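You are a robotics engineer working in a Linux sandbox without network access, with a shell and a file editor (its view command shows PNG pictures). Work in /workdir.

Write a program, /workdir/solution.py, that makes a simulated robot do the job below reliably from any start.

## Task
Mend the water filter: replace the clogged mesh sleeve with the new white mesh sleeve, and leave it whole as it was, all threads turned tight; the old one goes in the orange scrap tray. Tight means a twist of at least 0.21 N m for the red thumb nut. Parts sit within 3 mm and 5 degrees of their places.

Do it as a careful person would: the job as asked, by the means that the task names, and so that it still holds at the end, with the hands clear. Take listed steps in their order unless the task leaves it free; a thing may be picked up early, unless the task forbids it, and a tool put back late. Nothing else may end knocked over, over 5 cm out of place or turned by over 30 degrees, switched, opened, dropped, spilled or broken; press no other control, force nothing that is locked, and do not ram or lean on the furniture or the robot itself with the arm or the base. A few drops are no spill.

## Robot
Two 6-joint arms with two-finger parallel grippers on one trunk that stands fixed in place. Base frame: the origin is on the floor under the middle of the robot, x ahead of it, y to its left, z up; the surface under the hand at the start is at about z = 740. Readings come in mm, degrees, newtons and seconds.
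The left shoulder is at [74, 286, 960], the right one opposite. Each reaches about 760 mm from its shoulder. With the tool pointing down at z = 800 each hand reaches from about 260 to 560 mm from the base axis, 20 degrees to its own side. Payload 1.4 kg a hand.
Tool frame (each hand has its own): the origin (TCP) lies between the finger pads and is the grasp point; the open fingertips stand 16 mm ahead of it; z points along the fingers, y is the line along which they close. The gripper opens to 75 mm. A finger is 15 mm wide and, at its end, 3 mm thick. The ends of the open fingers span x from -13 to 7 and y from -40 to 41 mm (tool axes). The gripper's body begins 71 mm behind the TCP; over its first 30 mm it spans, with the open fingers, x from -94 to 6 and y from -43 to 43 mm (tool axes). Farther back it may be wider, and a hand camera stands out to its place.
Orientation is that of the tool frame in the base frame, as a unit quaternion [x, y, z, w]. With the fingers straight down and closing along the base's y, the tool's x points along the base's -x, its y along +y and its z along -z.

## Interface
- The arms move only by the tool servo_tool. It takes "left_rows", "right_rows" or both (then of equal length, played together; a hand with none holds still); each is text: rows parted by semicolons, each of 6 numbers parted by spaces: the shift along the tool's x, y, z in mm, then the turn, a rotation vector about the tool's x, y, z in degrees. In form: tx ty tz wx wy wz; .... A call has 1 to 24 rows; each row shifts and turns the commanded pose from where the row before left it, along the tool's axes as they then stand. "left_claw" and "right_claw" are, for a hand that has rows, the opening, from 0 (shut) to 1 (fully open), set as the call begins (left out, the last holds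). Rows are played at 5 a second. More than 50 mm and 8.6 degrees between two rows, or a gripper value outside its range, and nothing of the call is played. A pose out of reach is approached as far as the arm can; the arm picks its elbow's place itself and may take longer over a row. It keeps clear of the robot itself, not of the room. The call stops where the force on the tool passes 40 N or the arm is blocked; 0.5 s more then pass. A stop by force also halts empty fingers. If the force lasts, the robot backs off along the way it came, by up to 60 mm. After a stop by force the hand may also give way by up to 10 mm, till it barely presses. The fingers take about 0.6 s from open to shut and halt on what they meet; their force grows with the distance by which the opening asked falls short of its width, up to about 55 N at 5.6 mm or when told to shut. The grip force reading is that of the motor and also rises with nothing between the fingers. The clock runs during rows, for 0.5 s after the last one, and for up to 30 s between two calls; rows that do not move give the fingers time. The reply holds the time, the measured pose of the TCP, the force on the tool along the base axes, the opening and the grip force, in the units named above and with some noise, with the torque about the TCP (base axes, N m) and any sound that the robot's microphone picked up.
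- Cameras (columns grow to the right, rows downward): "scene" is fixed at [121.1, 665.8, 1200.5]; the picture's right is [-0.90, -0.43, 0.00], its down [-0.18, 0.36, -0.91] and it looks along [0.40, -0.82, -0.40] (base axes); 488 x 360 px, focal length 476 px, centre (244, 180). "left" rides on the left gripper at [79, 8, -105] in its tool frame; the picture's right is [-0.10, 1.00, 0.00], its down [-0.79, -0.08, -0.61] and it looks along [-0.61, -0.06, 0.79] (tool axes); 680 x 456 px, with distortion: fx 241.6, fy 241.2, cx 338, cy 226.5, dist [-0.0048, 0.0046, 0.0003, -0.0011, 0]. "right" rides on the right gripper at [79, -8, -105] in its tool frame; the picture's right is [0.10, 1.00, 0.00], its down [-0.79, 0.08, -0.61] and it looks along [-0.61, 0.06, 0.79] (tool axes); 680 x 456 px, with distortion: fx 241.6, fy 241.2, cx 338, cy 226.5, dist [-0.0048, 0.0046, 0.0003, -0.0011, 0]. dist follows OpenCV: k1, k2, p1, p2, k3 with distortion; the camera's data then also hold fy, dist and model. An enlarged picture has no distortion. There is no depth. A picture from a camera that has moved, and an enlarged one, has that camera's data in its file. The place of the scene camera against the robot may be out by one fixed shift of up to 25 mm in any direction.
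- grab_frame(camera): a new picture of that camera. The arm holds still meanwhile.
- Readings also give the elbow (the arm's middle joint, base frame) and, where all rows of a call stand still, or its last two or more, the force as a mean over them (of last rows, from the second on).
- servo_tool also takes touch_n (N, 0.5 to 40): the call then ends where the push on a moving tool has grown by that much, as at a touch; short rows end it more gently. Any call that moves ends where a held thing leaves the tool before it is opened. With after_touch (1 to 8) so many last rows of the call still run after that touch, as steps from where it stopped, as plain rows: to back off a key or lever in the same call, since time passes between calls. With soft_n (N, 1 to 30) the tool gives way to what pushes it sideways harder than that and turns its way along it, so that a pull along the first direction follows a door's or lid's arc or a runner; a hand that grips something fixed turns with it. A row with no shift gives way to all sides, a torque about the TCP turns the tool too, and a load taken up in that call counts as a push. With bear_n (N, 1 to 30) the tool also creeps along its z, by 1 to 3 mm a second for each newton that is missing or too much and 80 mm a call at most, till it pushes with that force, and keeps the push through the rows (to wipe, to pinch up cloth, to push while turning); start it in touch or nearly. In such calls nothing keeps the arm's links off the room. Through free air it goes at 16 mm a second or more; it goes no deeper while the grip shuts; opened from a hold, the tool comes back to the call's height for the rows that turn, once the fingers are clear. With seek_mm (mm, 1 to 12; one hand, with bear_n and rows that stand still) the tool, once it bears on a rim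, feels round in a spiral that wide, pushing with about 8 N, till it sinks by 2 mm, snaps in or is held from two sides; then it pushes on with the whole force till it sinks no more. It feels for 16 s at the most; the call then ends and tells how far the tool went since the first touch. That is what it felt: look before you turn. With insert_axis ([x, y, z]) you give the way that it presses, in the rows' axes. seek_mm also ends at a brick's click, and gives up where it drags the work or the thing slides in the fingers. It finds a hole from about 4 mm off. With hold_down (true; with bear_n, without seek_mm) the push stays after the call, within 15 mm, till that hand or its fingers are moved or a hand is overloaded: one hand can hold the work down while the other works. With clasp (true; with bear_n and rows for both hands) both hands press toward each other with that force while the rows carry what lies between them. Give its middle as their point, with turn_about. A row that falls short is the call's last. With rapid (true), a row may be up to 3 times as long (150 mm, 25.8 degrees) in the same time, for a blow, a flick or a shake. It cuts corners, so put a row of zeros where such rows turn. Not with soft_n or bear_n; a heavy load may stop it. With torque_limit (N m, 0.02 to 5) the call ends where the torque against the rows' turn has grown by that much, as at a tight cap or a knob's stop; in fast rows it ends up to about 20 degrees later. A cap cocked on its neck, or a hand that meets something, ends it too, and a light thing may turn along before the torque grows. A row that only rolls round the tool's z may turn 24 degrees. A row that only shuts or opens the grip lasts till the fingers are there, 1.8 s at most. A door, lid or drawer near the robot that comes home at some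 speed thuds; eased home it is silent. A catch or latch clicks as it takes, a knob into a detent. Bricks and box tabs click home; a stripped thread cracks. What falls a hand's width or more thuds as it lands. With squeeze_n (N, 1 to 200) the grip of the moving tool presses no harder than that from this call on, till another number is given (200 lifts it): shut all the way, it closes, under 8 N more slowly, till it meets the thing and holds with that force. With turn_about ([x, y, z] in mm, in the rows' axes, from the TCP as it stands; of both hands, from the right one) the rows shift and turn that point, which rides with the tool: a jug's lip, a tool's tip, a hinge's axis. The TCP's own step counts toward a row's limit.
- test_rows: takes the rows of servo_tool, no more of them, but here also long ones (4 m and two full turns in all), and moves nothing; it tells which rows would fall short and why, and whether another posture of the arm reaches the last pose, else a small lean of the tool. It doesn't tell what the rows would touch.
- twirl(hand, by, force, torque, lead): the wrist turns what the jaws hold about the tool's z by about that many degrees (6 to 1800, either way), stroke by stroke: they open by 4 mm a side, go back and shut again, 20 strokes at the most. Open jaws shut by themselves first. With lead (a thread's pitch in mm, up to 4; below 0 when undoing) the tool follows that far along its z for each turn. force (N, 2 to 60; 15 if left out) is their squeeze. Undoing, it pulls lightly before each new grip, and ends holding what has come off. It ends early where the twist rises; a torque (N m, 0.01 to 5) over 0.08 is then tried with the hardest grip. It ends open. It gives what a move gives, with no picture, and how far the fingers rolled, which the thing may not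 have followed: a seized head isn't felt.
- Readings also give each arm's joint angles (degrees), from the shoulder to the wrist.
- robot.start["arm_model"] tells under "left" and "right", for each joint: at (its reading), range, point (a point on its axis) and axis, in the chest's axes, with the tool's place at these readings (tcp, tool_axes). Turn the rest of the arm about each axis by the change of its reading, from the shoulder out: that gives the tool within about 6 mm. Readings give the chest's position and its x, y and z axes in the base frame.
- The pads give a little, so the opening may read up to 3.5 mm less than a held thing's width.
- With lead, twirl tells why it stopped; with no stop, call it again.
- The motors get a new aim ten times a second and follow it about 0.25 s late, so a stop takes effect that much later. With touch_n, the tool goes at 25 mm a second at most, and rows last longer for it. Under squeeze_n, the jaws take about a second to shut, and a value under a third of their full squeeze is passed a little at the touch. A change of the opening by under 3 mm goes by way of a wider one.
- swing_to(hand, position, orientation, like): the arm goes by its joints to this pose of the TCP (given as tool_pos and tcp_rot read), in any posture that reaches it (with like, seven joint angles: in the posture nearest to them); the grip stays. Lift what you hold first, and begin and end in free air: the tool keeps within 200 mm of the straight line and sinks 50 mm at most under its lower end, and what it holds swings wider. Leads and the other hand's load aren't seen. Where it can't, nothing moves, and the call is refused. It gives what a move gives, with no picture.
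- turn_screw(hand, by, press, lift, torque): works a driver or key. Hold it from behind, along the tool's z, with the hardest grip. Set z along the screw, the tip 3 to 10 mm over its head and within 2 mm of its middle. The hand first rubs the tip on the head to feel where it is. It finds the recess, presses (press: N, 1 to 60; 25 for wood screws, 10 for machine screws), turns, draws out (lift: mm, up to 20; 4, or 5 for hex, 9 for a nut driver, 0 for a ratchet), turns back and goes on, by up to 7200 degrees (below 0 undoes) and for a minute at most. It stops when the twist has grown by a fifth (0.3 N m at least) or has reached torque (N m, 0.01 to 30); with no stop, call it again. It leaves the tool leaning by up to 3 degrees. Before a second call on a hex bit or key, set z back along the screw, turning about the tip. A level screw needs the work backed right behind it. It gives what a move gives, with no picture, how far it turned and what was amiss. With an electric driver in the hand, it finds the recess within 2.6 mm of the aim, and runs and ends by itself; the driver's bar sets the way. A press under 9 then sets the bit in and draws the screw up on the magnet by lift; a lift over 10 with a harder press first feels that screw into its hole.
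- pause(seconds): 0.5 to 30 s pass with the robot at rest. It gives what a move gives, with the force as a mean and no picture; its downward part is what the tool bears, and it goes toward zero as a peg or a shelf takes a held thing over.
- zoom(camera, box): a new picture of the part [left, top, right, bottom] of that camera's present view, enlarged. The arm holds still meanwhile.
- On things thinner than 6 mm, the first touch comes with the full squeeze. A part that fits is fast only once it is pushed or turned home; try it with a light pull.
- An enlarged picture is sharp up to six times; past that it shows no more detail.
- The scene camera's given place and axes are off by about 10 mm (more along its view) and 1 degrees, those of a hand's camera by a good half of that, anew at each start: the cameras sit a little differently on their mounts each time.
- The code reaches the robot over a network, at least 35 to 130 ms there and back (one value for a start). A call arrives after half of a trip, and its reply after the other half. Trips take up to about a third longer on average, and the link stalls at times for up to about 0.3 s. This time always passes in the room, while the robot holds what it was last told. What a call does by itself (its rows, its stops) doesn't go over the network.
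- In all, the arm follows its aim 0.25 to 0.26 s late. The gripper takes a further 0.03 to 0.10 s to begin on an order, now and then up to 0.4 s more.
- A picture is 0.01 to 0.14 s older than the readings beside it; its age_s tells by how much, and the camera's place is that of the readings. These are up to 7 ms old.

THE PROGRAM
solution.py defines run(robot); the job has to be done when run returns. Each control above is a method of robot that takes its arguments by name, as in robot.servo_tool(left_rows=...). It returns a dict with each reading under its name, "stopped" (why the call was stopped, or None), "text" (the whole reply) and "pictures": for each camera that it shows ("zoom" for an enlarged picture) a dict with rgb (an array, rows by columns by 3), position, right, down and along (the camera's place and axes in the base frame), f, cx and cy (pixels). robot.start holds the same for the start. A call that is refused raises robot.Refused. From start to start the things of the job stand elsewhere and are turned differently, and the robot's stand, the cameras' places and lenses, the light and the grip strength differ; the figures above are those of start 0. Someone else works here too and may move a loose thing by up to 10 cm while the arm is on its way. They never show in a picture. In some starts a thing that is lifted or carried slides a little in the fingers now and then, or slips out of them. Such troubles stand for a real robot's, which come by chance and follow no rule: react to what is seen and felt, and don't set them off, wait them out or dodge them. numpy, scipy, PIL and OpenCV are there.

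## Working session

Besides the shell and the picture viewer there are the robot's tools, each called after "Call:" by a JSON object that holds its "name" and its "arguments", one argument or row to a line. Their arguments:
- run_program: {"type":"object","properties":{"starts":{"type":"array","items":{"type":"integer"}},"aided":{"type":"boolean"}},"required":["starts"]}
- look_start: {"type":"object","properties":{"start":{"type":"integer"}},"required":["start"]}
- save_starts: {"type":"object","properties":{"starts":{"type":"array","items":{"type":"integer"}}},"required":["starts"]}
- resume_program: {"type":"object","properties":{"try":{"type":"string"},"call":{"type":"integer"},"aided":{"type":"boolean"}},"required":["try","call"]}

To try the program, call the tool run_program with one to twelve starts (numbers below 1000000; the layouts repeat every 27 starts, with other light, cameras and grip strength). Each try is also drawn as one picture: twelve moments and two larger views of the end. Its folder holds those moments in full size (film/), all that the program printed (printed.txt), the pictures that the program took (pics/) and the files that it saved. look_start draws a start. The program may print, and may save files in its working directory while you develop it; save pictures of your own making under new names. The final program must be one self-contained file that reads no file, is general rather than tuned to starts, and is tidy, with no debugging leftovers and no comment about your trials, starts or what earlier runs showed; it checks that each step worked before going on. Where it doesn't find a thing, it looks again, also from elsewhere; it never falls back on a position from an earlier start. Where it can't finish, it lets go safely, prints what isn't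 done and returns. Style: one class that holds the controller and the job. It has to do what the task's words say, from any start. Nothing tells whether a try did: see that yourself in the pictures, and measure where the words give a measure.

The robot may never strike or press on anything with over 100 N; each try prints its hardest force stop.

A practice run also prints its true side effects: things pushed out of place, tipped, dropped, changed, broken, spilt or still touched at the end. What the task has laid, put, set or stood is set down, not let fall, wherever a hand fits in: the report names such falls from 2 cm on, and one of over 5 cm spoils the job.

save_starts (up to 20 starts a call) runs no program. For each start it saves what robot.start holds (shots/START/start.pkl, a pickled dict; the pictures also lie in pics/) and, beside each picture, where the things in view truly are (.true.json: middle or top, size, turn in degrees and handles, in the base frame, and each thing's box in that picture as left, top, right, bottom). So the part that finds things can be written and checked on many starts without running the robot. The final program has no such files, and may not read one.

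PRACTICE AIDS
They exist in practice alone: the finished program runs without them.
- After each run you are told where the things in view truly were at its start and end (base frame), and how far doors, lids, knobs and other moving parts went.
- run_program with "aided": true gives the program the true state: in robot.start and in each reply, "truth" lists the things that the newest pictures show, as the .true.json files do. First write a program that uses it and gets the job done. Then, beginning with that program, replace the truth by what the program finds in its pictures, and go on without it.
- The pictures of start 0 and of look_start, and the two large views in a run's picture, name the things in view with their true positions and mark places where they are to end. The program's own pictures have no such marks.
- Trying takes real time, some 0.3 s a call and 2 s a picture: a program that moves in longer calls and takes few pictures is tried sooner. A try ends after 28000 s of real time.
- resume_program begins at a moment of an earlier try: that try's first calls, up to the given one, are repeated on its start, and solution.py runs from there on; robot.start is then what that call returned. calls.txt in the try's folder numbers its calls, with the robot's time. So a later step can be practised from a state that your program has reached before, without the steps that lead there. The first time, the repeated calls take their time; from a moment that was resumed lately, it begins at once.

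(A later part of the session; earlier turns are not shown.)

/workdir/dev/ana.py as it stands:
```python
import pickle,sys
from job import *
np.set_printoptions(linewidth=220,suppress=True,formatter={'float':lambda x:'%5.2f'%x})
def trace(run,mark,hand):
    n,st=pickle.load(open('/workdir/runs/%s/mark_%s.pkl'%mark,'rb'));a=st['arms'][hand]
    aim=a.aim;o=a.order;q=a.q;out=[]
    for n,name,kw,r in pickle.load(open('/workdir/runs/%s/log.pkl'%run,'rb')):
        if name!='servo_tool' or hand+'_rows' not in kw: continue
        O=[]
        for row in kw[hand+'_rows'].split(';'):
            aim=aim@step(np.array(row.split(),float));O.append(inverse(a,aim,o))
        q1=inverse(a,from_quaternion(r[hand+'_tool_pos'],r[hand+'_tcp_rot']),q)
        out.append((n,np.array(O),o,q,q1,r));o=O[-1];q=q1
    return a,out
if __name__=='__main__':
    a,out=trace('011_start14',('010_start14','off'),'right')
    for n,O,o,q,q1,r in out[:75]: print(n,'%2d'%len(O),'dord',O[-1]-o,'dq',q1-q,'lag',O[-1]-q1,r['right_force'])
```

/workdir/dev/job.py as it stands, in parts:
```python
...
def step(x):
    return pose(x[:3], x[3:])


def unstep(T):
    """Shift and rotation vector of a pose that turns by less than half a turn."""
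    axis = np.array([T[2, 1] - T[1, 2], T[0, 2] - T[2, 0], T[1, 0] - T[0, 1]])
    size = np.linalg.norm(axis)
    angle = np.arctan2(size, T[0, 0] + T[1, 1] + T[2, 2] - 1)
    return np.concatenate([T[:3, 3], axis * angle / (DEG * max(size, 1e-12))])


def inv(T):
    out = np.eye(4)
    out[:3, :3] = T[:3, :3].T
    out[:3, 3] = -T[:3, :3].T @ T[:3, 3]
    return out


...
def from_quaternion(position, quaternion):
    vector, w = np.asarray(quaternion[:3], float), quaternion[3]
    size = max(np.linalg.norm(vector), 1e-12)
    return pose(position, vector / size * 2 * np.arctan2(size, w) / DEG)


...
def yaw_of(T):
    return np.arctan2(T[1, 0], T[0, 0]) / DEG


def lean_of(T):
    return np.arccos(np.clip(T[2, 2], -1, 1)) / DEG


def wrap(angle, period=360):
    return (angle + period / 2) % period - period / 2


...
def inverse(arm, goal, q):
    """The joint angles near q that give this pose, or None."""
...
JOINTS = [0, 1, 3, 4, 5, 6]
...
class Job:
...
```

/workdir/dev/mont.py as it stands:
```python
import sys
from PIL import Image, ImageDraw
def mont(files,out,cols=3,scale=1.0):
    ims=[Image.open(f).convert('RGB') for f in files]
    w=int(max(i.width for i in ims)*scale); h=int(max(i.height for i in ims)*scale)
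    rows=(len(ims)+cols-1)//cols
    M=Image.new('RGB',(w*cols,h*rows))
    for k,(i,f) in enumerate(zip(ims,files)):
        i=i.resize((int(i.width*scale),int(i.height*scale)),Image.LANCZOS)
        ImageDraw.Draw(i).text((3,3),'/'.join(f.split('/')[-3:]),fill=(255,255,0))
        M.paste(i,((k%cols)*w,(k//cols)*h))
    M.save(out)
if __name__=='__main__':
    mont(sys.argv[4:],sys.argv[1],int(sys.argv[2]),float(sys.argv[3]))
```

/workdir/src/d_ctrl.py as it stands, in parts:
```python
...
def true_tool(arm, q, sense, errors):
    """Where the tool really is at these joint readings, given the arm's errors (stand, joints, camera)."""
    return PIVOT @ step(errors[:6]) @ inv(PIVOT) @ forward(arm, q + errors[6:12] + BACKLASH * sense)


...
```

```bash
cd /workdir; cat > dev/lg.py <<'E'
import pickle,sys,numpy as np
from job import *
np.set_printoptions(linewidth=220,suppress=True,precision=1)
run=sys.argv[1];a,b=int(sys.argv[2]),int(sys.argv[3])
for n,name,kw,r in pickle.load(open('/workdir/runs/%s/log.pkl'%run,'rb')):
    if not a<=n<=b: continue
    if name!='servo_tool': print(n,name);continue
    h='left' if 'left_rows' in kw else 'right'
    T=from_quaternion(r[h+'_tool_pos'],r[h+'_tcp_rot'])
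    print(n,h[0],'t%.1f'%r['time'],'rows',kw[h+'_rows'].count(';')+1,{k:(round(v,2) if isinstance(v,float) else v) for k,v in kw.items() if 'rows' not in k},T[:3,3],'yaw%.0f'%wrap(yaw_of(T)+180),'roll',r[h+'_joint angles'][6],'F',r[h+'_force'],'M',r[h+'_moment'],'op',r[h+'_opening'],r[h+'_finger_force'],r['stopped'] or '')
E
cd dev; python3 lg.py 012_start1 58 118; cd ..; python3 dev/mont.py dev/m.png 3 0.7 runs/012_start1/fit_{059,082,085,095,116,119}_1.jpg
```

```text
58 r t74.8 rows 16 {'right_claw': 0.5} [447.3   7.7 863.5] yaw-70 roll 108.6 F [-2.8, -3.0, -0.1] M [0.01, 0.02, -0.02] op 36.7 0.1 
59 zoom
60 r t77.4 rows 8 {} [451.   11.6 840.5] yaw-70 roll 108.8 F [2.3, 1.2, 9.6] M [-0.04, 0.23, 0.02] op 36.7 0.4 
61 r t79.6 rows 8 {} [449.6   6.8 841.1] yaw-71 roll 108.3 F [-1.0, 0.2, 5.2] M [0.01, 0.09, -0.03] op 37.1 0.0 
62 r t81.6 rows 7 {} [443.9  -1.5 840.5] yaw-70 roll 107.6 F [-0.5, 1.7, 6.2] M [0.02, 0.11, -0.04] op 37.1 0.0 
63 r t83.6 rows 7 {} [433.2 -14.  838.4] yaw-70 roll 107.1 F [0.5, 2.8, 5.1] M [0.02, -0.03, -0.03] op 37.1 0.0 
64 r t86.6 rows 12 {} [433.4  -8.6 838.9] yaw-68 roll 107.7 F [-6.2, -6.0, 11.5] M [0.09, -0.12, -0.01] op 36.4 0.1 
65 r t90.2 rows 14 {'rapid': True, 'right_claw': 0.0} [446.8   3.7 838.4] yaw151 roll -112.2 F [-7.0, -4.9, 8.7] M [0.02, 0.01, 0.0] op 0.1 35.9 
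66 r t94.2 rows 14 {'rapid': True, 'right_claw': 0.5} [431.3  -3.  839.2] yaw-67 roll 107.0 F [-4.0, -2.6, 11.8] M [-0.04, -0.08, 0.03] op 36.3 0.1 
67 r t97.8 rows 14 {'rapid': True, 'right_claw': 0.0} [462.    4.2 812.9] yaw151 roll -113.2 F [-3.9, -5.3, 0.5] M [0.04, 0.02, -0.07] op 0.0 35.5 
68 r t106.5 rows 14 {'rapid': True, 'right_claw': 0.5} [452.1  11.3 809.7] yaw-70 roll 108.8 F [-0.7, -1.1, 0.4] M [-0.01, -0.02, 0.04] op 37.0 0.0 
69 r t110.1 rows 14 {'rapid': True, 'right_claw': 0.0} [452.6   7.6 810. ] yaw152 roll -113.3 F [-4.4, -3.0, 0.1] M [0.02, -0.01, -0.05] op 0.1 39.1 
70 r t113.7 rows 14 {'rapid': True, 'right_claw': 0.5} [452.8  10.6 809.9] yaw-70 roll 108.8 F [-1.0, -2.1, 0.6] M [0.02, 0.01, 0.03] op 37.1 0.1 
71 r t117.3 rows 14 {'rapid': True, 'right_claw': 0.0} [453.7   8.8 811. ] yaw152 roll -113.2 F [-4.1, -2.4, -0.2] M [0.02, -0.03, -0.02] op 0.0 39.0 
72 r t121.1 rows 14 {'rapid': True, 'right_claw': 0.5} [452.4  12.1 811.4] yaw-70 roll 109.0 F [-0.9, -1.0, -0.3] M [-0.03, 0.0, 0.01] op 37.1 0.2 
73 r t124.7 rows 14 {'rapid': True, 'right_claw': 0.0} [453.3   8.3 812. ] yaw152 roll -113.2 F [-4.2, -2.7, -0.1] M [0.02, 0.01, -0.04] op 0.0 39.2 
74 r t128.4 rows 14 {'rapid': True, 'right_claw': 0.5} [452.5  11.5 812.4] yaw-70 roll 108.7 F [-2.8, -2.4, 0.7] M [-0.05, 0.01, 0.07] op 36.9 0.0 
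75 r t132.0 rows 14 {'rapid': True, 'right_claw': 0.0} [453.3   8.1 811.9] yaw152 roll -113.3 F [-5.9, -2.8, 0.0] M [0.08, -0.02, -0.01] op 0.0 39.1 
76 r t136.0 rows 14 {'rapid': True, 'right_claw': 0.5} [453.2  11.8 812.2] yaw-70 roll 108.9 F [-3.4, -3.2, 0.0] M [0.02, -0.03, 0.03] op 37.0 0.1 
77 r t139.6 rows 14 {'rapid': True, 'right_claw': 0.0} [453.3   8.6 812.4] yaw152 roll -113.3 F [-6.0, -3.9, 0.6] M [0.03, 0.02, -0.03] op 0.0 39.4 
78 r t143.7 rows 14 {'rapid': True, 'right_claw': 0.5} [451.8  11.6 812.5] yaw-70 roll 109.0 F [-3.4, -2.5, -0.8] M [0.03, 0.0, 0.03] op 37.2 0.0 
79 r t147.5 rows 14 {'rapid': True, 'right_claw': 0.0} [453.5   8.9 813.2] yaw152 roll -113.0 F [-5.1, -3.5, -0.2] M [0.04, -0.01, -0.02] op 0.0 38.8 
80 r t148.5 rows 2 {} [452.3   6.6 820.8] yaw152 roll -113.4 F [-2.0, -1.2, -1.7] M [0.04, -0.05, -0.04] op 0.0 39.5 
81 r t150.3 rows 6 {} [450.7   6.  842.7] yaw152 roll -113.4 F [0.3, -0.3, -1.0] M [0.0, -0.01, 0.01] op 0.0 39.3 
82 zoom
83 r t156.2 rows 22 {} [410.6  -5.6 813.9] yaw52 roll -7.5 F [9.2, -1.7, 8.2] M [0.12, 0.07, 0.0] op 0.0 39.1 
84 r t157.3 rows 3 {} [416.3  -9.4 800.7] yaw52 roll -7.5 F [1.6, -8.7, 20.5] M [0.38, 0.31, 0.1] op 0.0 38.7 
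85 zoom
86 r t158.8 rows 4 {} [420.7 -12.6 790.4] yaw52 roll -7.6 F [0.7, -13.7, 25.3] M [0.7, 0.49, 0.18] op 0.0 39.5 
87 r t161.6 rows 22 {} [428.1 -25.3 773.3] yaw52 roll -8.5 F [0.1, -1.1, 1.4] M [-0.05, -0.05, 0.0] op 0.0 0.1 stopped in row 11 (right hand): the force on the tool passed its limit at 40 N (the readings are from after the stop); the commanded pose is now the measured one
88 r t165.0 rows 14 {} [491.1 -20.8 868.7] yaw60 roll -16.2 F [0.0, 0.3, -1.2] M [0.03, 0.02, 0.01] op 0.0 0.1 
89 r t166.6 rows 3 {'right_claw': 0.6} [492.  -21.  869.9] yaw60 roll -16.2 F [-0.8, 0.0, -1.5] M [-0.03, 0.04, 0.04] op 45.7 0.1 
90 r t168.3 rows 6 {} [478.  -27.6 909.8] yaw60 roll -15.9 F [0.6, -1.6, -1.5] M [0.04, -0.02, 0.05] op 45.7 0.0 
91 r t171.3 rows 8 {} [ 440.4  -28.7 1029.2] yaw60 roll -13.0 F [-0.6, -0.1, -1.7] M [0.01, -0.03, 0.01] op 45.7 0.0 
92 r t175.5 rows 18 {} [ 276.2 -382.8 1027.4] yaw0 roll -23.0 F [1.4, 0.1, 0.8] M [-0.05, 0.01, -0.01] op 45.7 0.1 
93 l t180.9 rows 24 {'left_claw': 0.5} [439.8 127.1 881.2] yaw-135 roll -111.4 F [-1.6, 1.1, 0.0] M [0.0, 0.01, -0.01] op 37.3 0.0 
94 l t181.9 rows 2 {'left_claw': 0.5} [439.4 125.1 880.8] yaw-136 roll -111.7 F [-0.6, 0.0, -0.5] M [0.05, 0.0, 0.03] op 37.3 0.1 
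95 zoom
96 l t184.2 rows 8 {} [440.7 122.8 842.8] yaw-137 roll -112.1 F [-0.7, -0.3, 0.8] M [0.06, 0.03, 0.02] op 37.3 0.1 
97 l t186.2 rows 7 {} [442.7 123.6 844.8] yaw-137 roll -112.2 F [0.5, 0.3, 0.2] M [-0.01, 0.03, 0.0] op 37.3 0.1 
98 l t188.2 rows 7 {} [442.5 124.3 839.2] yaw-136 roll -111.9 F [1.2, -0.8, 9.9] M [0.25, 0.23, -0.02] op 37.3 0.0 
99 l t191.8 rows 14 {'rapid': True, 'left_claw': 0.0} [440.6 126.7 839.9] yaw85 roll 110.0 F [-2.7, 2.3, 4.7] M [0.01, -0.03, 0.03] op 0.2 37.2 
100 l t195.6 rows 14 {'rapid': True, 'left_claw': 0.5} [454.2 105.1 834.7] yaw-139 roll -112.3 F [-1.1, -2.6, 1.5] M [0.03, -0.02, 0.08] op 36.5 0.1 
101 l t199.3 rows 14 {'rapid': True, 'left_claw': 0.0} [449.2 115.5 830.2] yaw86 roll 110.6 F [-2.5, 2.2, 0.0] M [0.02, -0.11, -0.02] op 0.0 39.9 
102 l t202.9 rows 14 {'rapid': True, 'left_claw': 0.5} [453.5 105.1 835.1] yaw-139 roll -112.4 F [-1.8, -2.1, 0.7] M [-0.06, -0.02, 0.06] op 36.8 0.0 
103 l t206.6 rows 14 {'rapid': True, 'left_claw': 0.0} [449.7 116.7 831.1] yaw86 roll 110.5 F [-1.0, 1.1, 0.7] M [0.01, -0.12, -0.04] op 0.1 39.4 
104 l t210.2 rows 14 {'rapid': True, 'left_claw': 0.5} [452.4 105.2 835.6] yaw-139 roll -112.5 F [-1.7, -2.8, 1.8] M [-0.02, -0.01, 0.09] op 36.8 0.1 
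105 l t213.9 rows 14 {'rapid': True, 'left_claw': 0.0} [450.  117.8 831.9] yaw86 roll 110.4 F [-1.8, 1.6, 0.5] M [0.01, -0.07, -0.05] op 0.0 38.8 
106 l t217.5 rows 14 {'rapid': True, 'left_claw': 0.5} [452.1 105.3 836. ] yaw-139 roll -112.6 F [-3.1, -1.4, 0.3] M [-0.04, -0.04, 0.11] op 36.7 0.0 
107 l t221.1 rows 14 {'rapid': True, 'left_claw': 0.0} [449.1 116.8 833.1] yaw86 roll 110.3 F [-0.3, 0.7, 1.2] M [0.01, -0.06, -0.04] op 0.0 39.7 
108 l t224.8 rows 14 {'rapid': True, 'left_claw': 0.5} [451.3 105.6 836.7] yaw-138 roll -112.3 F [0.3, -5.0, 1.8] M [0.04, 0.02, 0.04] op 37.0 0.0 
109 l t228.5 rows 14 {'rapid': True, 'left_claw': 0.0} [448.8 117.2 833.2] yaw86 roll 110.5 F [-2.6, 1.5, -0.2] M [0.01, -0.05, -0.02] op 0.0 39.7 
110 l t232.1 rows 14 {'rapid': True, 'left_claw': 0.5} [449.8 105.6 837.4] yaw-138 roll -112.3 F [-3.0, -3.4, 0.9] M [-0.04, -0.05, 0.11] op 36.9 0.1 
111 l t235.7 rows 14 {'rapid': True, 'left_claw': 0.0} [448.2 116.7 833.7] yaw85 roll 110.1 F [-1.9, 1.6, -0.3] M [-0.05, -0.03, -0.05] op 0.1 39.1 
112 l t239.3 rows 14 {'rapid': True, 'left_claw': 0.5} [450.  105.5 837.4] yaw-138 roll -112.3 F [-1.7, -2.2, 1.0] M [-0.01, -0.01, 0.08] op 36.7 0.1 
113 l t242.9 rows 14 {'rapid': True, 'left_claw': 0.0} [447.7 116.1 834.5] yaw86 roll 110.6 F [-3.0, 0.7, -0.6] M [-0.02, -0.06, -0.05] op 0.0 39.4 
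114 l t243.9 rows 2 {} [442.7 119.3 843.7] yaw86 roll 110.4 F [0.3, -0.2, -1.4] M [0.0, -0.07, 0.02] op 0.0 39.7 
115 l t245.7 rows 6 {} [437.  121.  864.5] yaw85 roll 110.5 F [-0.1, -0.1, -1.5] M [0.02, -0.05, -0.04] op 0.0 38.7 
116 zoom
117 l t252.0 rows 24 {} [308.1 120.6 792.5] yaw-39 roll -4.1 F [1.5, -0.7, -0.8] M [0.06, 0.06, 0.04] op 0.0 39.3 
118 l t253.9 rows 7 {} [301.5 122.8 787.5] yaw-50 roll -13.5 F [1.1, -0.4, -1.6] M [0.08, 0.0, 0.02] op 0.0 39.3 
```

View /workdir/dev/m.png

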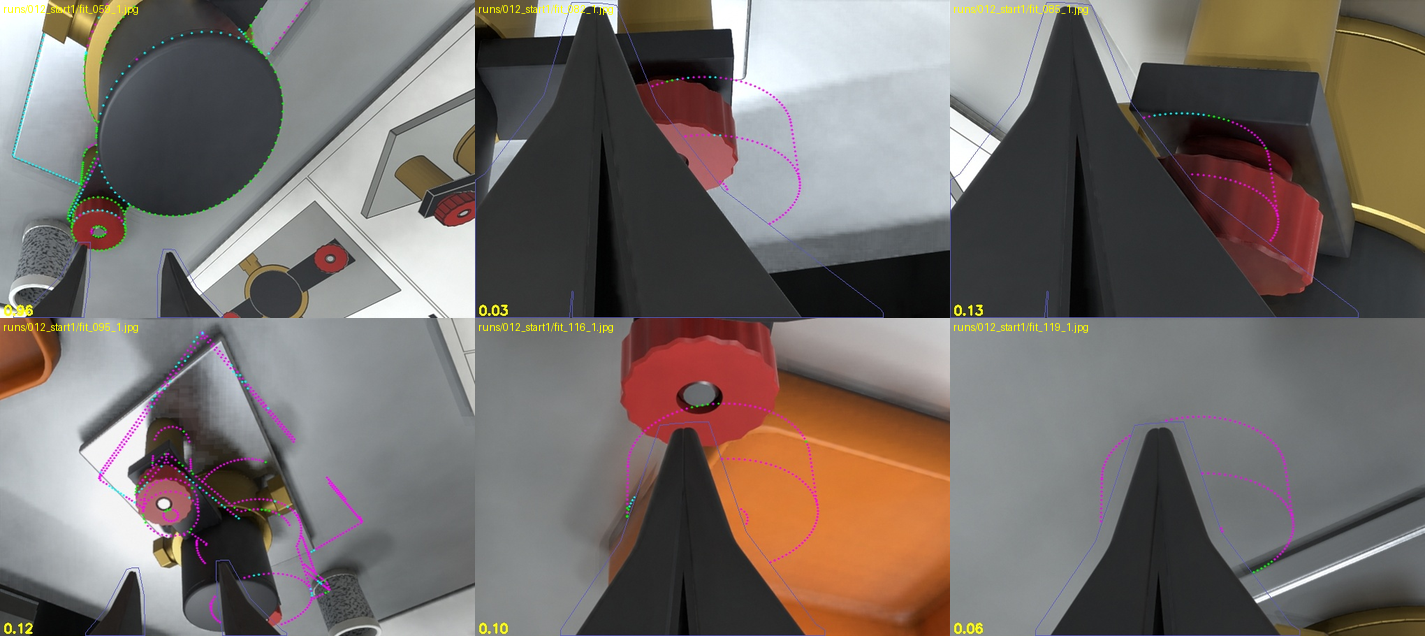

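```bash
cd /workdir/dev; cat > t1.py <<'E'
from ana import *
from harness import load_view
import sys
run=sys.argv[1];hand=sys.argv[2];a0,b0=int(sys.argv[3]),int(sys.argv[4])
a,out=trace(run,(run,'cal'),hand)
n0,st=pickle.load(open('/workdir/runs/%s/mark_cal.pkl'%run,'rb'));a=st['arms'][hand];F=st['filter']
e2=pickle.load(open('/workdir/runs/%s/mark_r.pkl'%run,'rb'))[1]['arms'][hand].errors
print(a.errors,'\n',e2)
aim=a.aim;o=a.order;q=a.q
for n,name,kw,r in pickle.load(open('/workdir/runs/%s/log.pkl'%run,'rb')):
    if n<=n0 or name!='servo_tool' or hand+'_rows' not in kw: continue
    for row in kw[hand+'_rows'].split(';'):
        aim=aim@step(np.array(row.split(),float));o=inverse(a,aim,o)
    q=inverse(a,from_quaternion(r[hand+'_tool_pos'],r[hand+'_tcp_rot']),np.array(r[hand+'_joint angles'])[JOINTS])
    if a0<=n<=b0: print(n,'q',q,'lag',o-q,'tcp in F',(inv(F)@true_tool(a,q,0*q,e2))[:3,3],(inv(F)@true_tool(a,q,0*q,a.errors))[:3,3],'tilt %.1f'%(180-lean_of(true_tool(a,q,0*q,e2))),r[hand+'_force'])
E
python3 t1.py 012_start1 right 58 70;python3 t1.py 012_start5 right 54 66;python3 t1.py 012_start16 right 44 60
```

```text
[ -1.41 -14.12   5.98   0.09   0.39  -0.25  -0.76   0.12   0.85  -0.78  -0.74  -1.83   3.94   1.42  -5.85   0.42   0.07   0.16] 
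 [ -0.53 -13.69   5.17   0.17   0.33  -0.11  -0.75  -0.04   0.85  -0.57  -0.75  -1.74   3.96   1.42  -5.87   0.43   0.11   0.16]
54 q [ 18.32  36.74  81.49  62.41 104.75 107.92] lag [ 2.21 -2.22  0.27  6.13  0.57  7.2 ] tcp in F [ 29.4  -75.72 123.7 ] [ 28.84 -76.03 123.62] tilt 13.8 [-1.0, 0.4, -0.4]
56 q [ 18.26  38.43  84.39  58.48 104.81 108.28] lag [ 2.31 -1.48  3.53  2.83  0.57  6.97] tcp in F [ 27.09 -77.    99.61] [ 26.44 -77.36  99.54] tilt 13.9 [0.2, 1.0, 8.8]
57 q [ 19.44  34.82  90.24  55.62 104.79 110.19] lag [ 3.64 -1.6   3.02  4.6  -0.61  7.14] tcp in F [ 12.38 -73.12 100.6 ] [ 11.75 -73.42 100.58] tilt 13.8 [1.9, -1.2, 9.9]
58 q [ 21.36  34.14  94.13  54.09 104.96 111.18] lag [ 3.27 -2.51  1.09  6.07 -0.92  7.46] tcp in F [ -5.91 -65.97  89.45] [ -6.58 -66.23  89.46] tilt 14.2 [0.0, 0.1, 1.3]
59 q [ 20.94  33.76  91.77  56.74 104.88 110.59] lag [ 2.81 -2.27  0.87  6.05 -0.45  6.76] tcp in F [ -1.8  -67.17 101.36] [ -2.43 -67.43 101.36] tilt 14.1 [0.5, -0.1, 1.3]
60 q [ 18.86  41.5   87.12  57.41 103.45 106.47] lag [ 1.66 -3.    1.34  0.53  1.91  7.7 ] tcp in F [  4.61 -74.92  67.67] [  3.85 -75.3   67.59] tilt 14.0 [-5.9, -0.5, 1.5]
61 q [17.53 36.23 95.97 30.32 97.53 29.53] lag [   2.41    2.3    -7.75   29.5   -19.75 -142.57] tcp in F [ 31.67 -80.91  71.82] [ 30.97 -81.42  71.84] tilt 18.1 [-2.5, -1.3, 0.8]
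62 q [ 17.26  41.89  83.13  60.19 106.69 116.73] lag [ 3.67 -3.47  5.25 -0.71 -2.32 -1.56] tcp in F [ 29.61 -92.16  80.57] [ 28.86 -92.57  80.48] tilt 16.7 [-3.0, -2.7, 1.0]
63 q [  16.76   41.56   83.21   57.81   77.64 -110.17] lag [ 3.18 -3.1   4.93  2.16  0.14 -2.72] tcp in F [ 37.08 -88.29  82.37] [ 36.48 -88.68  82.28] tilt 13.7 [-4.7, -0.6, -0.7]
64 q [ 17.14  41.91  82.74  60.16 106.67 116.72] lag [ 3.78 -3.56  5.56 -0.54 -2.3  -1.55] tcp in F [ 32.05 -92.28  81.93] [ 31.3  -92.69  81.84] tilt 16.5 [-4.8, -3.5, 0.6]
65 q [  17.05   41.61   83.01   57.99   77.88 -110.04] lag [ 3.16 -3.22  5.06  2.13 -0.1  -2.85] tcp in F [ 36.9  -86.89  82.86] [ 36.3  -87.28  82.76] tilt 13.5 [-3.6, -1.3, 0.1]
66 q [ 17.38  42.2   82.12  60.91 107.05 116.95] lag [ 3.75 -3.91  6.11 -1.14 -2.68 -1.78] tcp in F [ 31.87 -91.79  82.52] [ 31.12 -92.2   82.42] tilt 17.0 [-0.9, -2.8, -0.1]Traceback (most recent call last):
  File "/workdir/dev/t1.py", line 5, in <module>
    a,out=trace(run,(run,'cal'),hand)
          ~~~~~^^^^^^^^^^^^^^^^^^^^^^
  File "/workdir/dev/ana.py", line 13, in trace
    out.append((n,np.array(O),o,q,q1,r));o=O[-1];q=q1
                  ~~~~~~~~^^^
ValueError: setting an array element with a sequence. The requested array has an inhomogeneous shape after 1 dimensions. The detected shape was (12,) + inhomogeneous part.
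Traceback (most recent call last):
  File "/workdir/dev/t1.py", line 5, in <module>
    a,out=trace(run,(run,'cal'),hand)
          ~~~~~^^^^^^^^^^^^^^^^^^^^^^
  File "/workdir/dev/ana.py", line 13, in trace
    out.append((n,np.array(O),o,q,q1,r));o=O[-1];q=q1
                  ~~~~~~~~^^^
ValueError: setting an array element with a sequence. The requested array has an inhomogeneous shape after 1 dimensions. The detected shape was (12,) + inhomogeneous part.
```

```bash
cd /workdir/dev; cat > t2.py <<'E'
from job import *
import sys,pickle
np.set_printoptions(linewidth=220,suppress=True,formatter={'float':lambda x:'%6.1f'%x})
run=sys.argv[1];hand=sys.argv[2];a0,b0=int(sys.argv[3]),int(sys.argv[4])
s=int(run.split('start')[1])
class R: start=pickle.load(open('/workdir/shots/%d/start.pkl'%s,'rb'))
a=Job(R).arms[hand];aim=a.aim;o=a.q
for n,name,kw,r in pickle.load(open('/workdir/runs/%s/log.pkl'%run,'rb')):
    if name!='servo_tool' or hand+'_rows' not in kw: continue
    for row in kw[hand+'_rows'].split(';'):
        aim=aim@step(np.array(row.split(),float))
    T=from_quaternion(r[hand+'_tool_pos'],r[hand+'_tcp_rot'])
    if a0<=n<=b0: print(n,'t',r['time'],kw[hand+'_rows'].count(';')+1,'q',np.array(r[hand+'_joint angles'])[JOINTS],'off',T[:3,3]-aim[:3,3],unstep(inv(aim)@T)[3:],r[hand+'_force'],'|',r['text'].split('\n')[0][:200])
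E
python3 t2.py 012_start1 right 0 70;python3 t2.py 012_start5 right 0 62;python3 t2.py 012_start16 right 0 56
```

```text
1 t 1.4 4 q [ -25.6  -12.7  112.2   66.6   83.6  -24.6] off [  -0.3   -0.9    0.4] [   0.1    0.8   -0.3] [1.4, -0.1, 1.0] | time: 1.4
37 t 45.7 12 q [  30.5   20.3   82.9   77.3   89.8   11.0] off [  -0.2   -0.4    0.8] [  -0.8   -0.4    0.0] [-2.0, -0.7, -0.4] | time: 45.7
39 t 47.6 3 q [  30.7   20.3   82.9   77.3   90.1   11.0] off [  -0.2   -0.5    0.7] [  -0.4   -0.3   -0.1] [-1.2, -1.8, -0.1] | time: 47.6
44 t 50.7 7 q [  42.7   25.5   75.5   79.7   90.0   42.7] off [  -1.6   -1.5    2.4] [  -0.6    0.1   -0.2] [-1.9, -2.6, -0.2] | time: 50.7
47 t 54.2 12 q [  38.4   53.8   40.5   84.2  102.9   87.0] off [  -2.5    4.0    2.7] [  -0.6    0.5   -0.6] [-2.8, -2.0, -0.8] | time: 54.2
49 t 60.0 24 q [  39.5   56.6   37.4   75.2   83.7  -36.3] off [   2.3   -1.9    5.3] [   0.8   -0.0    0.7] [2.5, 1.1, 1.5] | time: 60.0
50 t 61.5 5 q [  39.6   56.7   38.4   74.4   83.0  -40.9] off [   0.5   -2.2    0.9] [   0.5    0.3    0.5] [-3.1, -2.8, -0.9] | time: 61.5
52 t 65.2 14 q [  40.7   39.0   71.9   56.8   94.2   19.0] off [  -0.1   -0.5   -6.0] [  -0.2    1.2   -0.4] [2.0, 1.0, 0.6] | time: 65.2
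54 t 67.2 9 q [  36.8   42.0   47.5   87.4   91.4   31.5] off [   7.8   10.9  -21.1] [  -0.5   -3.3   -4.8] [-0.3, 0.0, -0.8] | time: 67.2
56 t 70.3 11 q [  35.5    8.2   98.0   70.3   91.0   31.1] off [  12.9    3.6  -30.6] [  -0.1   -1.8   -4.3] [2.3, 1.3, 1.0] | time: 70.3
58 t 74.8 16 q [  38.9   54.5   50.3   76.8  105.4  108.6] off [   8.1   14.6  -14.8] [  -3.6    1.0   -3.4] [-2.8, -3.0, -0.1] | time: 74.8
60 t 77.4 8 q [  39.1   55.9   52.9   72.2  105.5  108.8] off [  13.5   15.8    4.9] [  -4.3    0.8   -3.1] [2.3, 1.2, 9.6] | time: 77.4
61 t 79.6 8 q [  38.7   51.0   62.0   65.2  105.5  108.3] off [  19.0   27.8    1.8] [  -6.9    1.8   -2.1] [-1.0, 0.2, 5.2] | time: 79.6
62 t 81.6 7 q [  38.2   48.2   67.0   62.6  105.0  107.6] off [  19.2   31.6   -1.9] [  -6.9    2.4   -2.5] [-0.5, 1.7, 6.2] | time: 81.6
63 t 83.6 7 q [  37.7   47.1   69.4   64.0  105.0  107.1] off [  10.9   22.7   -7.5] [  -4.4    1.6   -3.1] [0.5, 2.8, 5.1] | time: 83.6
64 t 86.6 12 q [  38.6   54.6   55.6   75.8  105.9  107.7] off [  -5.0   -4.1   15.7] [  -0.1   -1.7   -5.2] [-6.2, -6.0, 11.5] | time: 86.6
65 t 90.2 14 q [  38.5   56.0   53.2   74.2   77.3 -112.2] off [   5.0   15.3   14.4] [   1.4    1.0   -3.3] [-7.0, -4.9, 8.7] | time: 90.2
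66 t 94.2 14 q [  38.9   55.2   54.5   76.2  104.9  107.0] off [  -6.1    0.3   15.2] [   0.1   -1.0   -6.1] [-4.0, -2.6, 11.8] | time: 94.2
67 t 97.8 14 q [  37.8   58.7   54.0   69.2   78.4 -113.2] off [  20.2   15.8  -11.9] [   2.6    2.6   -3.9] [-3.9, -5.3, 0.5] | time: 97.8
68 t 106.5 14 q [  39.0   58.1   55.7   67.6  105.8  108.8] off [  13.7   15.8  -15.0] [  -4.4   -0.2   -3.5] [-0.7, -1.1, 0.4] | time: 106.5
69 t 110.1 14 q [  38.5   59.0   54.0   70.2   77.6 -113.3] off [  10.8   19.2  -15.5] [   1.6    1.4   -4.5] [-4.4, -3.0, 0.1] | time: 110.1
70 t 113.7 14 q [  38.9   58.0   55.8   67.5  105.8  108.8] off [  14.5   15.2  -15.6] [  -4.5   -0.2   -3.3] [-1.0, -2.1, 0.6] | time: 113.7
1 t 2.6 10 q [ -25.7  -12.6  112.2   66.7   83.5  -24.9] off [  -0.5   -0.4    0.3] [  -0.1    1.0    0.3] [2.1, 0.4, 1.7] | time: 2.6
37 t 45.2 12 q [  30.6   20.3   83.0   77.2   89.9   10.8] off [   0.1   -0.8    0.7] [  -0.8   -0.4    0.0] [-2.0, -1.6, -1.3] | time: 45.2
39 t 47.1 3 q [  30.9   20.3   82.8   77.2   90.1   11.0] off [   0.1    0.4    1.5] [  -0.5   -0.6    0.0] [-1.6, -0.9, -0.4] | time: 47.1
43 t 52.2 17 q [  22.0   30.5   79.9   65.0  102.4   72.2] off [  -6.9    1.7    2.5] [   0.3    0.7   -0.8] [-1.3, -0.5, 0.1] | time: 52.2
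45 t 58.0 24 q [  23.3   33.5   78.2   60.8   81.6  -51.0] off [  -0.9   -4.7    3.2] [   0.2    0.2    0.4] [-1.9, -0.5, 0.4] | time: 58.0
46 t 59.6 5 q [  23.4   33.7   78.0   60.8   81.0  -55.0] off [  -1.5   -4.3    3.4] [   0.3    0.3    0.7] [-2.6, -1.4, -0.2] | time: 59.6
48 t 63.5 14 q [  22.7   21.6   98.8   47.4   91.2    3.5] off [  -3.1    1.2   -3.7] [  -0.4    1.3   -0.6] [1.4, 0.9, 0.5] | time: 63.5
50 t 66.1 13 q [  33.2   39.9   50.3   87.0   90.9   30.5] off [  16.3  -19.0  -16.1] [  -1.6   -2.8   -4.0] [1.5, -0.8, 0.5] | time: 66.1
52 t 69.6 12 q [  32.3    7.2   97.7   72.3   90.7   29.4] off [  18.4  -23.6  -25.0] [  -0.6   -1.3   -3.9] [1.0, 1.8, 0.9] | time: 69.6
54 t 75.7 21 q [  18.3   36.7   81.6   62.3  104.7  107.9] off [  22.1   -5.7  -14.3] [  -3.0    1.9   -4.0] [-1.0, 0.4, -0.4] | time: 75.7
56 t 78.3 8 q [  18.3   38.4   84.4   58.5  104.8  108.3] off [  27.3   -4.4    4.1] [  -3.6    2.2   -3.5] [0.2, 1.0, 8.8] | time: 78.3
57 t 80.6 8 q [  19.4   34.8   90.2   55.6  104.8  110.2] off [  36.3  -13.1    1.7] [  -4.7    1.6   -2.1] [1.9, -1.2, 9.9] | time: 80.6
58 t 82.6 7 q [  21.4   34.1   94.2   54.0  105.0  111.2] off [  28.9  -12.5  -12.3] [  -3.6    1.0   -3.1] [0.0, 0.1, 1.3] | time: 82.6
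59 t 84.9 8 q [  20.9   33.8   91.8   56.7  104.9  110.5] off [  27.1   -9.1  -11.7] [  -3.6    1.3   -2.9] [0.5, -0.1, 1.3] | time: 84.9
60 t 88.1 13 q [  18.9   41.6   87.0   57.5  103.5  106.6] off [  -1.3   -5.0  -15.5] [   2.1    1.4   -6.4] [-5.9, -0.5, 1.5] | time: 88.1
61 t 90.4 14 q [  17.5   36.3   95.8   30.4   97.6   29.6] off [  31.1   -3.8  -11.8] [  40.5   -6.5  139.5] [-2.5, -1.3, 0.8] | time: 90.4
62 t 92.9 14 q [  17.2   41.9   83.1   60.2  106.7  116.6] off [  30.6  -25.6   -2.8] [  -0.9   -1.7    5.4] [-3.0, -2.7, 1.0] | time: 92.9
1 t 1.4 4 q [ -25.7  -12.8  112.5   66.6   83.5  -25.0] off [  -2.4   -2.8   -0.2] [   0.2    1.0   -0.2] [1.1, -1.2, 1.4] | time: 1.4
25 t 34.8 12 q [  31.0   20.1   83.3   76.8   89.9   10.8] off [  -0.6    0.3    0.3] [  -0.7   -0.6   -0.3] [-1.3, -1.5, -1.2] | time: 34.8
27 t 36.5 3 q [  31.0   20.1   83.3   76.9   90.0   11.0] off [  -0.9   -0.1    0.2] [  -0.6   -0.5   -0.1] [-2.5, -1.8, -0.7] | time: 36.5
33 t 41.9 16 q [  36.9   33.7   74.6   70.4  102.4   86.0] off [  -3.7   -2.5    2.2] [   0.2    0.7   -0.5] [-2.5, -2.2, -1.0] | time: 41.9
35 t 47.7 24 q [  38.7   35.0   76.4   60.9   83.1  -37.0] off [   0.4   -2.7    4.5] [   0.8    0.2    0.7] [0.6, 0.2, 0.1] | time: 47.7
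36 t 49.3 5 q [  38.7   35.0   76.4   60.7   82.3  -41.4] off [   0.2   -3.0    4.6] [   0.6    0.3    0.6] [-1.1, -1.1, -1.0] | time: 49.3
38 t 53.2 14 q [  39.7   23.4   95.9   49.0   93.9   18.5] off [  -2.0   -1.1   -4.4] [   0.1    1.2   -0.5] [0.2, -0.2, 0.1] | time: 53.2
40 t 55.6 13 q [  34.2   41.0   49.2   86.9   91.5   28.8] off [  -1.4    9.6  -22.0] [  -0.7   -4.0   -5.3] [-3.3, -2.9, -2.1] | time: 55.6
43 t 59.4 12 q [  30.9    8.1   97.8   71.0   91.2   25.6] off [   4.8   -0.9  -31.6] [   0.2   -2.2   -4.6] [1.2, 1.6, 0.6] | time: 59.4
45 t 64.5 18 q [  37.7   34.9   85.5   60.5  105.7  110.0] off [   1.1    9.4  -20.8] [  -3.8    0.9   -4.1] [-2.4, -2.0, 0.4] | time: 64.5
47 t 67.1 8 q [  38.0   36.4   87.5   57.4  105.7  110.1] off [   7.5   11.7    3.6] [  -4.9    0.8   -3.9] [1.7, 0.3, 12.5] | time: 67.1
48 t 69.1 7 q [  37.5   34.6   90.5   54.5  105.4  109.5] off [  10.3   20.6   -0.3] [  -6.3    1.8   -3.3] [-1.9, 0.8, 10.3] | time: 69.1
49 t 71.1 7 q [  36.1   34.4   94.0   52.7  105.2  108.5] off [   7.2   14.5  -17.6] [  -4.5    1.6   -3.6] [-0.4, 0.1, 0.2] | time: 71.1
50 t 73.3 8 q [  36.8   33.6   91.7   55.9  105.1  109.1] off [   6.9   11.8  -16.5] [  -4.6    1.3   -3.9] [-1.5, -0.1, 1.0] | time: 73.3
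51 t 76.4 12 q [  37.9   39.6   89.8   54.0  105.2  110.1] off [  -3.5    2.5  -15.4] [  -1.8   -0.3   -4.8] [-1.0, -1.0, 3.7] | time: 76.4
52 t 80.0 14 q [  36.6   40.4   88.3   57.0   79.3 -111.6] off [   3.8    1.1  -15.7] [   0.7    2.2    1.1] [-4.0, -1.4, 3.4] | time: 80.0
53 t 83.7 14 q [  35.5   38.9   88.9   47.4  112.7  109.0] off [  51.4   -4.3   -3.8] [ -12.5   -4.3   -0.7] [4.0, -5.3, 2.9] | time: 83.7
54 t 87.3 14 q [  37.0   40.1   87.6   52.9   77.4 -117.6] off [  17.6   26.5  -11.0] [   5.6    2.6   -6.6] [-3.2, 0.3, 1.5] | time: 87.3
55 t 91.2 14 q [  35.8   39.0   88.7   47.8  113.4  108.9] off [  51.3   -6.3   -4.1] [ -12.4   -5.1   -0.9] [4.3, -6.1, 3.1] | time: 91.2
56 t 94.8 14 q [  36.8   40.2   87.4   53.0   77.6 -117.5] off [  19.8   25.7  -11.6] [   5.8    2.8   -6.4] [-2.3, -1.7, 1.9] | time: 94.8
```

```bash
cd /workdir/dev; python3 - <<'E'
import pickle
for run,ns in(('012_start1',(52,54,56,68)),('012_start16',(40,)),('012_start5',(61,))):
    for n,name,kw,r in pickle.load(open('/workdir/runs/%s/log.pkl'%run,'rb')):
        if n in ns: print(n,{k:v for k,v in r.items() if k in('stopped','text')},list(r))
import glob
seen=set()
import re
for f in glob.glob('/workdir/runs/*/log.pkl'):
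    for n,name,kw,r in pickle.load(open(f,'rb')):
        for l in r.get('text','').split('\n'):
            k=re.sub(r'[-\d.]+','#',l)
            if k not in seen: seen.add(k);print(f.split('/')[-2],n,l[:300])
E
```

```text
52 {'stopped': None, 'text': "time: 65.2\nleft_tool_pos: [252.2, 415.4, 991.6]\nleft_tcp_rot: [0.005, 0.987, 0.013, 0.157]\nleft_force: [1.3, -0.1, 0.5]\nleft_moment: [-0.02, 0.07, 0.02]\nleft_opening: 30.1\nleft_finger_force: 0.1\nleft_joint angles: [-31.3, -17.4, 0.0, 116.1, 65.0, 82.0, -30.6]\nleft_elbow: [9.0, 270.3, 1215.0]\nright_tool_pos: [397.4, -6.9, 889.5]\nright_tcp_rot: [-0.183, 0.977, 0.022, 0.111]\nright_force: [2.0, 1.0, 0.6]\nright_moment: [-0.01, 0.02, 0.02]\nright_opening: 30.2\nright_finger_force: 0.0\nright_joint angles: [40.7, 39.0, 0.0, 71.9, 56.8, 94.2, 19.0]\nright_elbow: [200.2, -181.2, 1161.8]\nright joints allow a turn about the tool's z of: [100.0, -140.0]\nchest position: [-0.1, -0.2, 959.9]\nchest axes: [[1.0, 0.0, 0.0], [0.0, 1.0, 0.0], [0.0, 0.0, 1.0]]"} ['stopped', 'text', 'time', 'left_tool_pos', 'left_tcp_rot', 'left_force', 'left_moment', 'left_opening', 'left_finger_force', 'left_joint angles', 'left_elbow', 'right_tool_pos', 'right_tcp_rot', 'right_force', 'right_moment', 'right_opening', 'right_finger_force', 'right_joint angles', 'right_elbow', "right joints allow a turn about the tool's z of", 'chest position', 'chest axes']
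54 {'stopped': None, 'text': "time: 67.2\nleft_tool_pos: [252.1, 415.4, 991.5]\nleft_tcp_rot: [0.005, 0.987, 0.013, 0.157]\nleft_force: [0.9, -0.4, 1.2]\nleft_moment: [0.05, 0.05, 0.04]\nleft_opening: 30.1\nleft_finger_force: 0.1\nleft_joint angles: [-31.3, -17.4, 0.0, 116.1, 65.0, 82.0, -30.6]\nleft_elbow: [9.0, 270.3, 1215.0]\nright_tool_pos: [382.6, -35.5, 975.8]\nright_tcp_rot: [-0.045, 0.999, 0.005, 0.029]\nright_force: [-0.3, 0.0, -0.8]\nright_moment: [-0.02, -0.04, 0.04]\nright_opening: 30.2\nright_finger_force: 0.0\nright_joint angles: [36.8, 42.0, 0.0, 47.5, 87.4, 91.4, 31.5]\nright_elbow: [216.9, -181.8, 1154.0]\nright hand out of reach, approached as far as the arm can: row 5 (row 5: joint 4 at its end (1 is at the shoulder); short by 5.0 mm and 1.0 degrees)\nright joints allow a turn about the tool's z of: [80.0, -10.0]\nchest position: [-0.1, -0.2, 959.9]\nchest axes: [[1.0, 0.0, 0.0], [0.0, 1.0, 0.0], [0.0, 0.0, 1.0]]"} ['stopped', 'text', 'time', 'left_tool_pos', 'left_tcp_rot', 'left_force', 'left_moment', 'left_opening', 'left_finger_force', 'left_joint angles', 'left_elbow', 'right_tool_pos', 'right_tcp_rot', 'right_force', 'right_moment', 'right_opening', 'right_finger_force', 'right_joint angles', 'right_elbow', 'right hand out of reach, approached as far as the arm can', "right joints allow a turn about the tool's z of", 'chest position', 'chest axes']
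56 {'stopped': None, 'text': "time: 70.3\nleft_tool_pos: [252.0, 415.4, 991.4]\nleft_tcp_rot: [0.005, 0.987, 0.013, 0.157]\nleft_force: [1.4, -0.5, 0.8]\nleft_moment: [-0.03, 0.03, 0.02]\nleft_opening: 30.1\nleft_finger_force: 0.1\nleft_joint angles: [-31.3, -17.4, 0.0, 116.1, 65.0, 82.0, -30.6]\nleft_elbow: [9.0, 270.3, 1215.0]\nright_tool_pos: [282.4, -117.2, 968.5]\nright_tcp_rot: [-0.038, 0.999, 0.01, 0.031]\nright_force: [2.3, 1.3, 1.0]\nright_moment: [-0.04, 0.02, -0.03]\nright_opening: 30.2\nright_finger_force: 0.1\nright_joint angles: [35.5, 8.2, 0.0, 98.0, 70.3, 91.0, 31.1]\nright_elbow: [109.0, -268.1, 1220.4]\nright joints allow a turn about the tool's z of: [90.0, -160.0]\nchest position: [-0.1, -0.2, 959.9]\nchest axes: [[1.0, 0.0, 0.0], [0.0, 1.0, 0.0], [0.0, 0.0, 1.0]]"} ['stopped', 'text', 'time', 'left_tool_pos', 'left_tcp_rot', 'left_force', 'left_moment', 'left_opening', 'left_finger_force', 'left_joint angles', 'left_elbow', 'right_tool_pos', 'right_tcp_rot', 'right_force', 'right_moment', 'right_opening', 'right_finger_force', 'right_joint angles', 'right_elbow', "right joints allow a turn about the tool's z of", 'chest position', 'chest axes']
68 {'stopped': None, 'text': "time: 106.5\nleft_tool_pos: [251.3, 415.2, 990.8]\nleft_tcp_rot: [0.004, 0.987, 0.013, 0.157]\nleft_force: [1.2, -0.8, 0.8]\nleft_moment: [0.02, 0.01, 0.02]\nleft_opening: 30.1\nleft_finger_force: 0.0\nleft_joint angles: [-31.3, -17.5, 0.0, 116.3, 64.9, 81.9, -30.7]\nleft_elbow: [10.7, 270.5, 1209.2]\nright_tool_pos: [452.1, 11.3, 809.7]\nright_tcp_rot: [0.565, 0.813, -0.05, 0.128]\nright_force: [-0.7, -1.1, 0.4]\nright_moment: [-0.01, -0.02, 0.04]\nright_opening: 37.0\nright_finger_force: 0.0\nright_joint angles: [39.0, 58.1, 0.0, 55.7, 67.6, 105.8, 108.8]\nright_elbow: [251.6, -146.1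, 1099.4]\nright joints allow a turn about the tool's z of: [0.0, -40.0]\nchest position: [-0.1, -0.2, 959.9]\nchest axes: [[1.0, 0.0, 0.0], [0.0, 1.0, 0.0], [0.0, 0.0, 1.0]]"} ['stopped', 'text', 'time', 'left_tool_pos', 'left_tcp_rot', 'left_force', 'left_moment', 'left_opening', 'left_finger_force', 'left_joint angles', 'left_elbow', 'right_tool_pos', 'right_tcp_rot', 'right_force', 'right_moment', 'right_opening', 'right_finger_force', 'right_joint angles', 'right_elbow', "right joints allow a turn about the tool's z of", 'chest position', 'chest axes']
40 {'stopped': None, 'text': "time: 55.6\nleft_tool_pos: [304.8, 394.2, 937.7]\nleft_tcp_rot: [0.054, 0.987, -0.028, 0.151]\nleft_force: [1.5, 0.5, -0.2]\nleft_moment: [-0.01, 0.06, 0.02]\nleft_opening: 75.1\nleft_finger_force: 0.0\nleft_joint angles: [-23.2, -6.3, 0.0, 119.4, 52.5, 79.5, -28.2]\nleft_elbow: [52.4, 295.7, 1219.4]\nright_tool_pos: [391.0, -54.3, 976.3]\nright_tcp_rot: [-0.046, 0.999, 0.002, 0.029]\nright_force: [-3.3, -2.9, -2.1]\nright_moment: [0.01, -0.03, 0.03]\nright_opening: 75.0\nright_finger_force: 0.1\nright_joint angles: [34.2, 41.0, 0.0, 49.2, 86.9, 91.5, 28.8]\nright_elbow: [220.0, -192.0, 1156.9]\nright hand out of reach, approached as far as the arm can: row 7 (row 7: joint 4 at its end (1 is at the shoulder); short by 4.0 mm and 1.0 degrees)\nright joints allow a turn about the tool's z of: [90.0, -10.0]\nchest position: [0.1, -0.1, 960.2]\nchest axes: [[1.0, 0.0, 0.0], [0.0, 1.0, 0.0], [0.0, 0.0, 1.0]]"} ['stopped', 'text', 'time', 'left_tool_pos', 'left_tcp_rot', 'left_force', 'left_moment', 'left_opening', 'left_finger_force', 'left_joint angles', 'left_elbow', 'right_tool_pos', 'right_tcp_rot', 'right_force', 'right_moment', 'right_opening', 'right_finger_force', 'right_joint angles',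 'right_elbow', 'right hand out of reach, approached as far as the arm can', "right joints allow a turn about the tool's z of", 'chest position', 'chest axes']
61 {'stopped': 'stopped in row 8 (right hand): the held thing left the tool; the commanded pose is now the measured one', 'text': "time: 90.4\nleft_tool_pos: [271.4, 418.2, 983.0]\nleft_tcp_rot: [0.006, 0.987, -0.01, 0.162]\nleft_force: [0.2, -0.7, -0.4]\nleft_moment: [-0.04, -0.03, 0.02]\nleft_opening: 30.4\nleft_finger_force: 0.1\nleft_joint angles: [-31.3, -12.7, 0.0, 114.5, 62.7, 79.4, -30.5]\nleft_elbow: [30.3, 278.2, 1217.5]\nright_tool_pos: [473.9, -169.5, 810.8]\nright_tcp_rot: [0.113, 0.98, 0.001, 0.165]\nright_force: [-2.5, -1.3, 0.8]\nright_moment: [-0.01, -0.05, 0.05]\nright_opening: 0.0\nright_finger_force: 39.0\nright_joint angles: [17.5, 36.3, 0.0, 95.8, 30.4, 97.6, 29.6]\nright_elbow: [227.9, -246.7, 1172.6]\nright joints allow a turn about the tool's z of: [90.0, -150.0]\nchest position: [-0.1, -0.1, 959.9]\nchest axes: [[1.0, 0.0, 0.0], [0.0, 1.0, 0.0], [0.0, 0.0, 1.0]]\nstopped in row 8 (right hand): the held thing left the tool; the commanded pose is now the measured one"} ['stopped', 'text', 'time', 'left_tool_pos', 'left_tcp_rot', 'left_force', 'left_moment', 'left_opening', 'left_finger_force', 'left_joint angles', 'left_elbow', 'right_tool_pos', 'right_tcp_rot', 'right_force', 'right_moment', 'right_opening', 'right_finger_force', 'right_joint angles', 'right_elbow', "right joints allow a turn about the tool's z of", 'chest position', 'chest axes', 'stopped in row 8 (right hand)']
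012_start14 1 time: 2.9
012_start14 1 left_tool_pos: [256.9, 88.9, 1018.3]
012_start14 1 left_tcp_rot: [0.003, 1.0, -0.007, 0.0]
012_start14 1 left_force: [-0.3, 1.3, -0.1]
012_start14 1 left_moment: [0.0, 0.0, -0.01]
012_start14 1 left_opening: 75.1
012_start14 1 left_finger_force: 0.1
012_start14 1 left_joint angles: [40.9, 10.7, 0.0, 84.1, 84.7, 89.4, 40.7]
012_start14 1 left_elbow: [114.0, 256.5, 1218.2]
012_start14 1 right_tool_pos: [269.4, -400.6, 992.1]
012_start14 1 right_tcp_rot: [-0.001, 0.991, -0.001, 0.132]
012_start14 1 right_force: [1.5, -0.8, 0.4]
012_start14 1 right_moment: [0.01, 0.04, -0.01]
012_start14 1 right_opening: 74.9
012_start14 1 right_finger_force: 0.2
012_start14 1 right_joint angles: [-25.7, -12.8, 0.0, 112.3, 66.6, 83.6, -25.0]
012_start14 1 right_elbow: [26.4, -281.7, 1216.1]
012_start14 1 right joints allow a turn about the tool's z of: [160.0, -90.0]
012_start14 1 chest position: [-0.1, 0.3, 959.9]
012_start14 1 chest axes: [[1.0, 0.0, 0.0], [0.0, 1.0, 0.0], [0.0, 0.0, 1.0]]
012_start14 2 left joints allow a turn about the tool's z of: [130.0, -110.0]
012_start14 3 2.72 times; it has an f, cx and cy of its own
012_start14 4 left_mean force: [-2.1, 1.13, -0.9]
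012_start14 4 right_mean force: [1.38, -0.15, 0.92]
012_start14 15 left hand out of reach, approached as far as the arm can: row 7 (row 7: joint 4 at its end (1 is at the shoulder); short by 3.0 mm and 1.0 degrees)Traceback (most recent call last):
  File "<stdin>", line 9, in <module>
ValueError: too many values to unpack (expected 4)
```

```bash
cd /workdir; python3 dev/mont.py dev/m.png 4 0.55 runs/012_start1/fit_{003_1,005_1,007_1,008_1,009_1,011_1,013_1,015_1,016_1,017_1,018_1,021_1,022_1,023_1,025_1,028_1,030_1,033_1,042_1,043_1}.jpg
```

```text
(no output)
```

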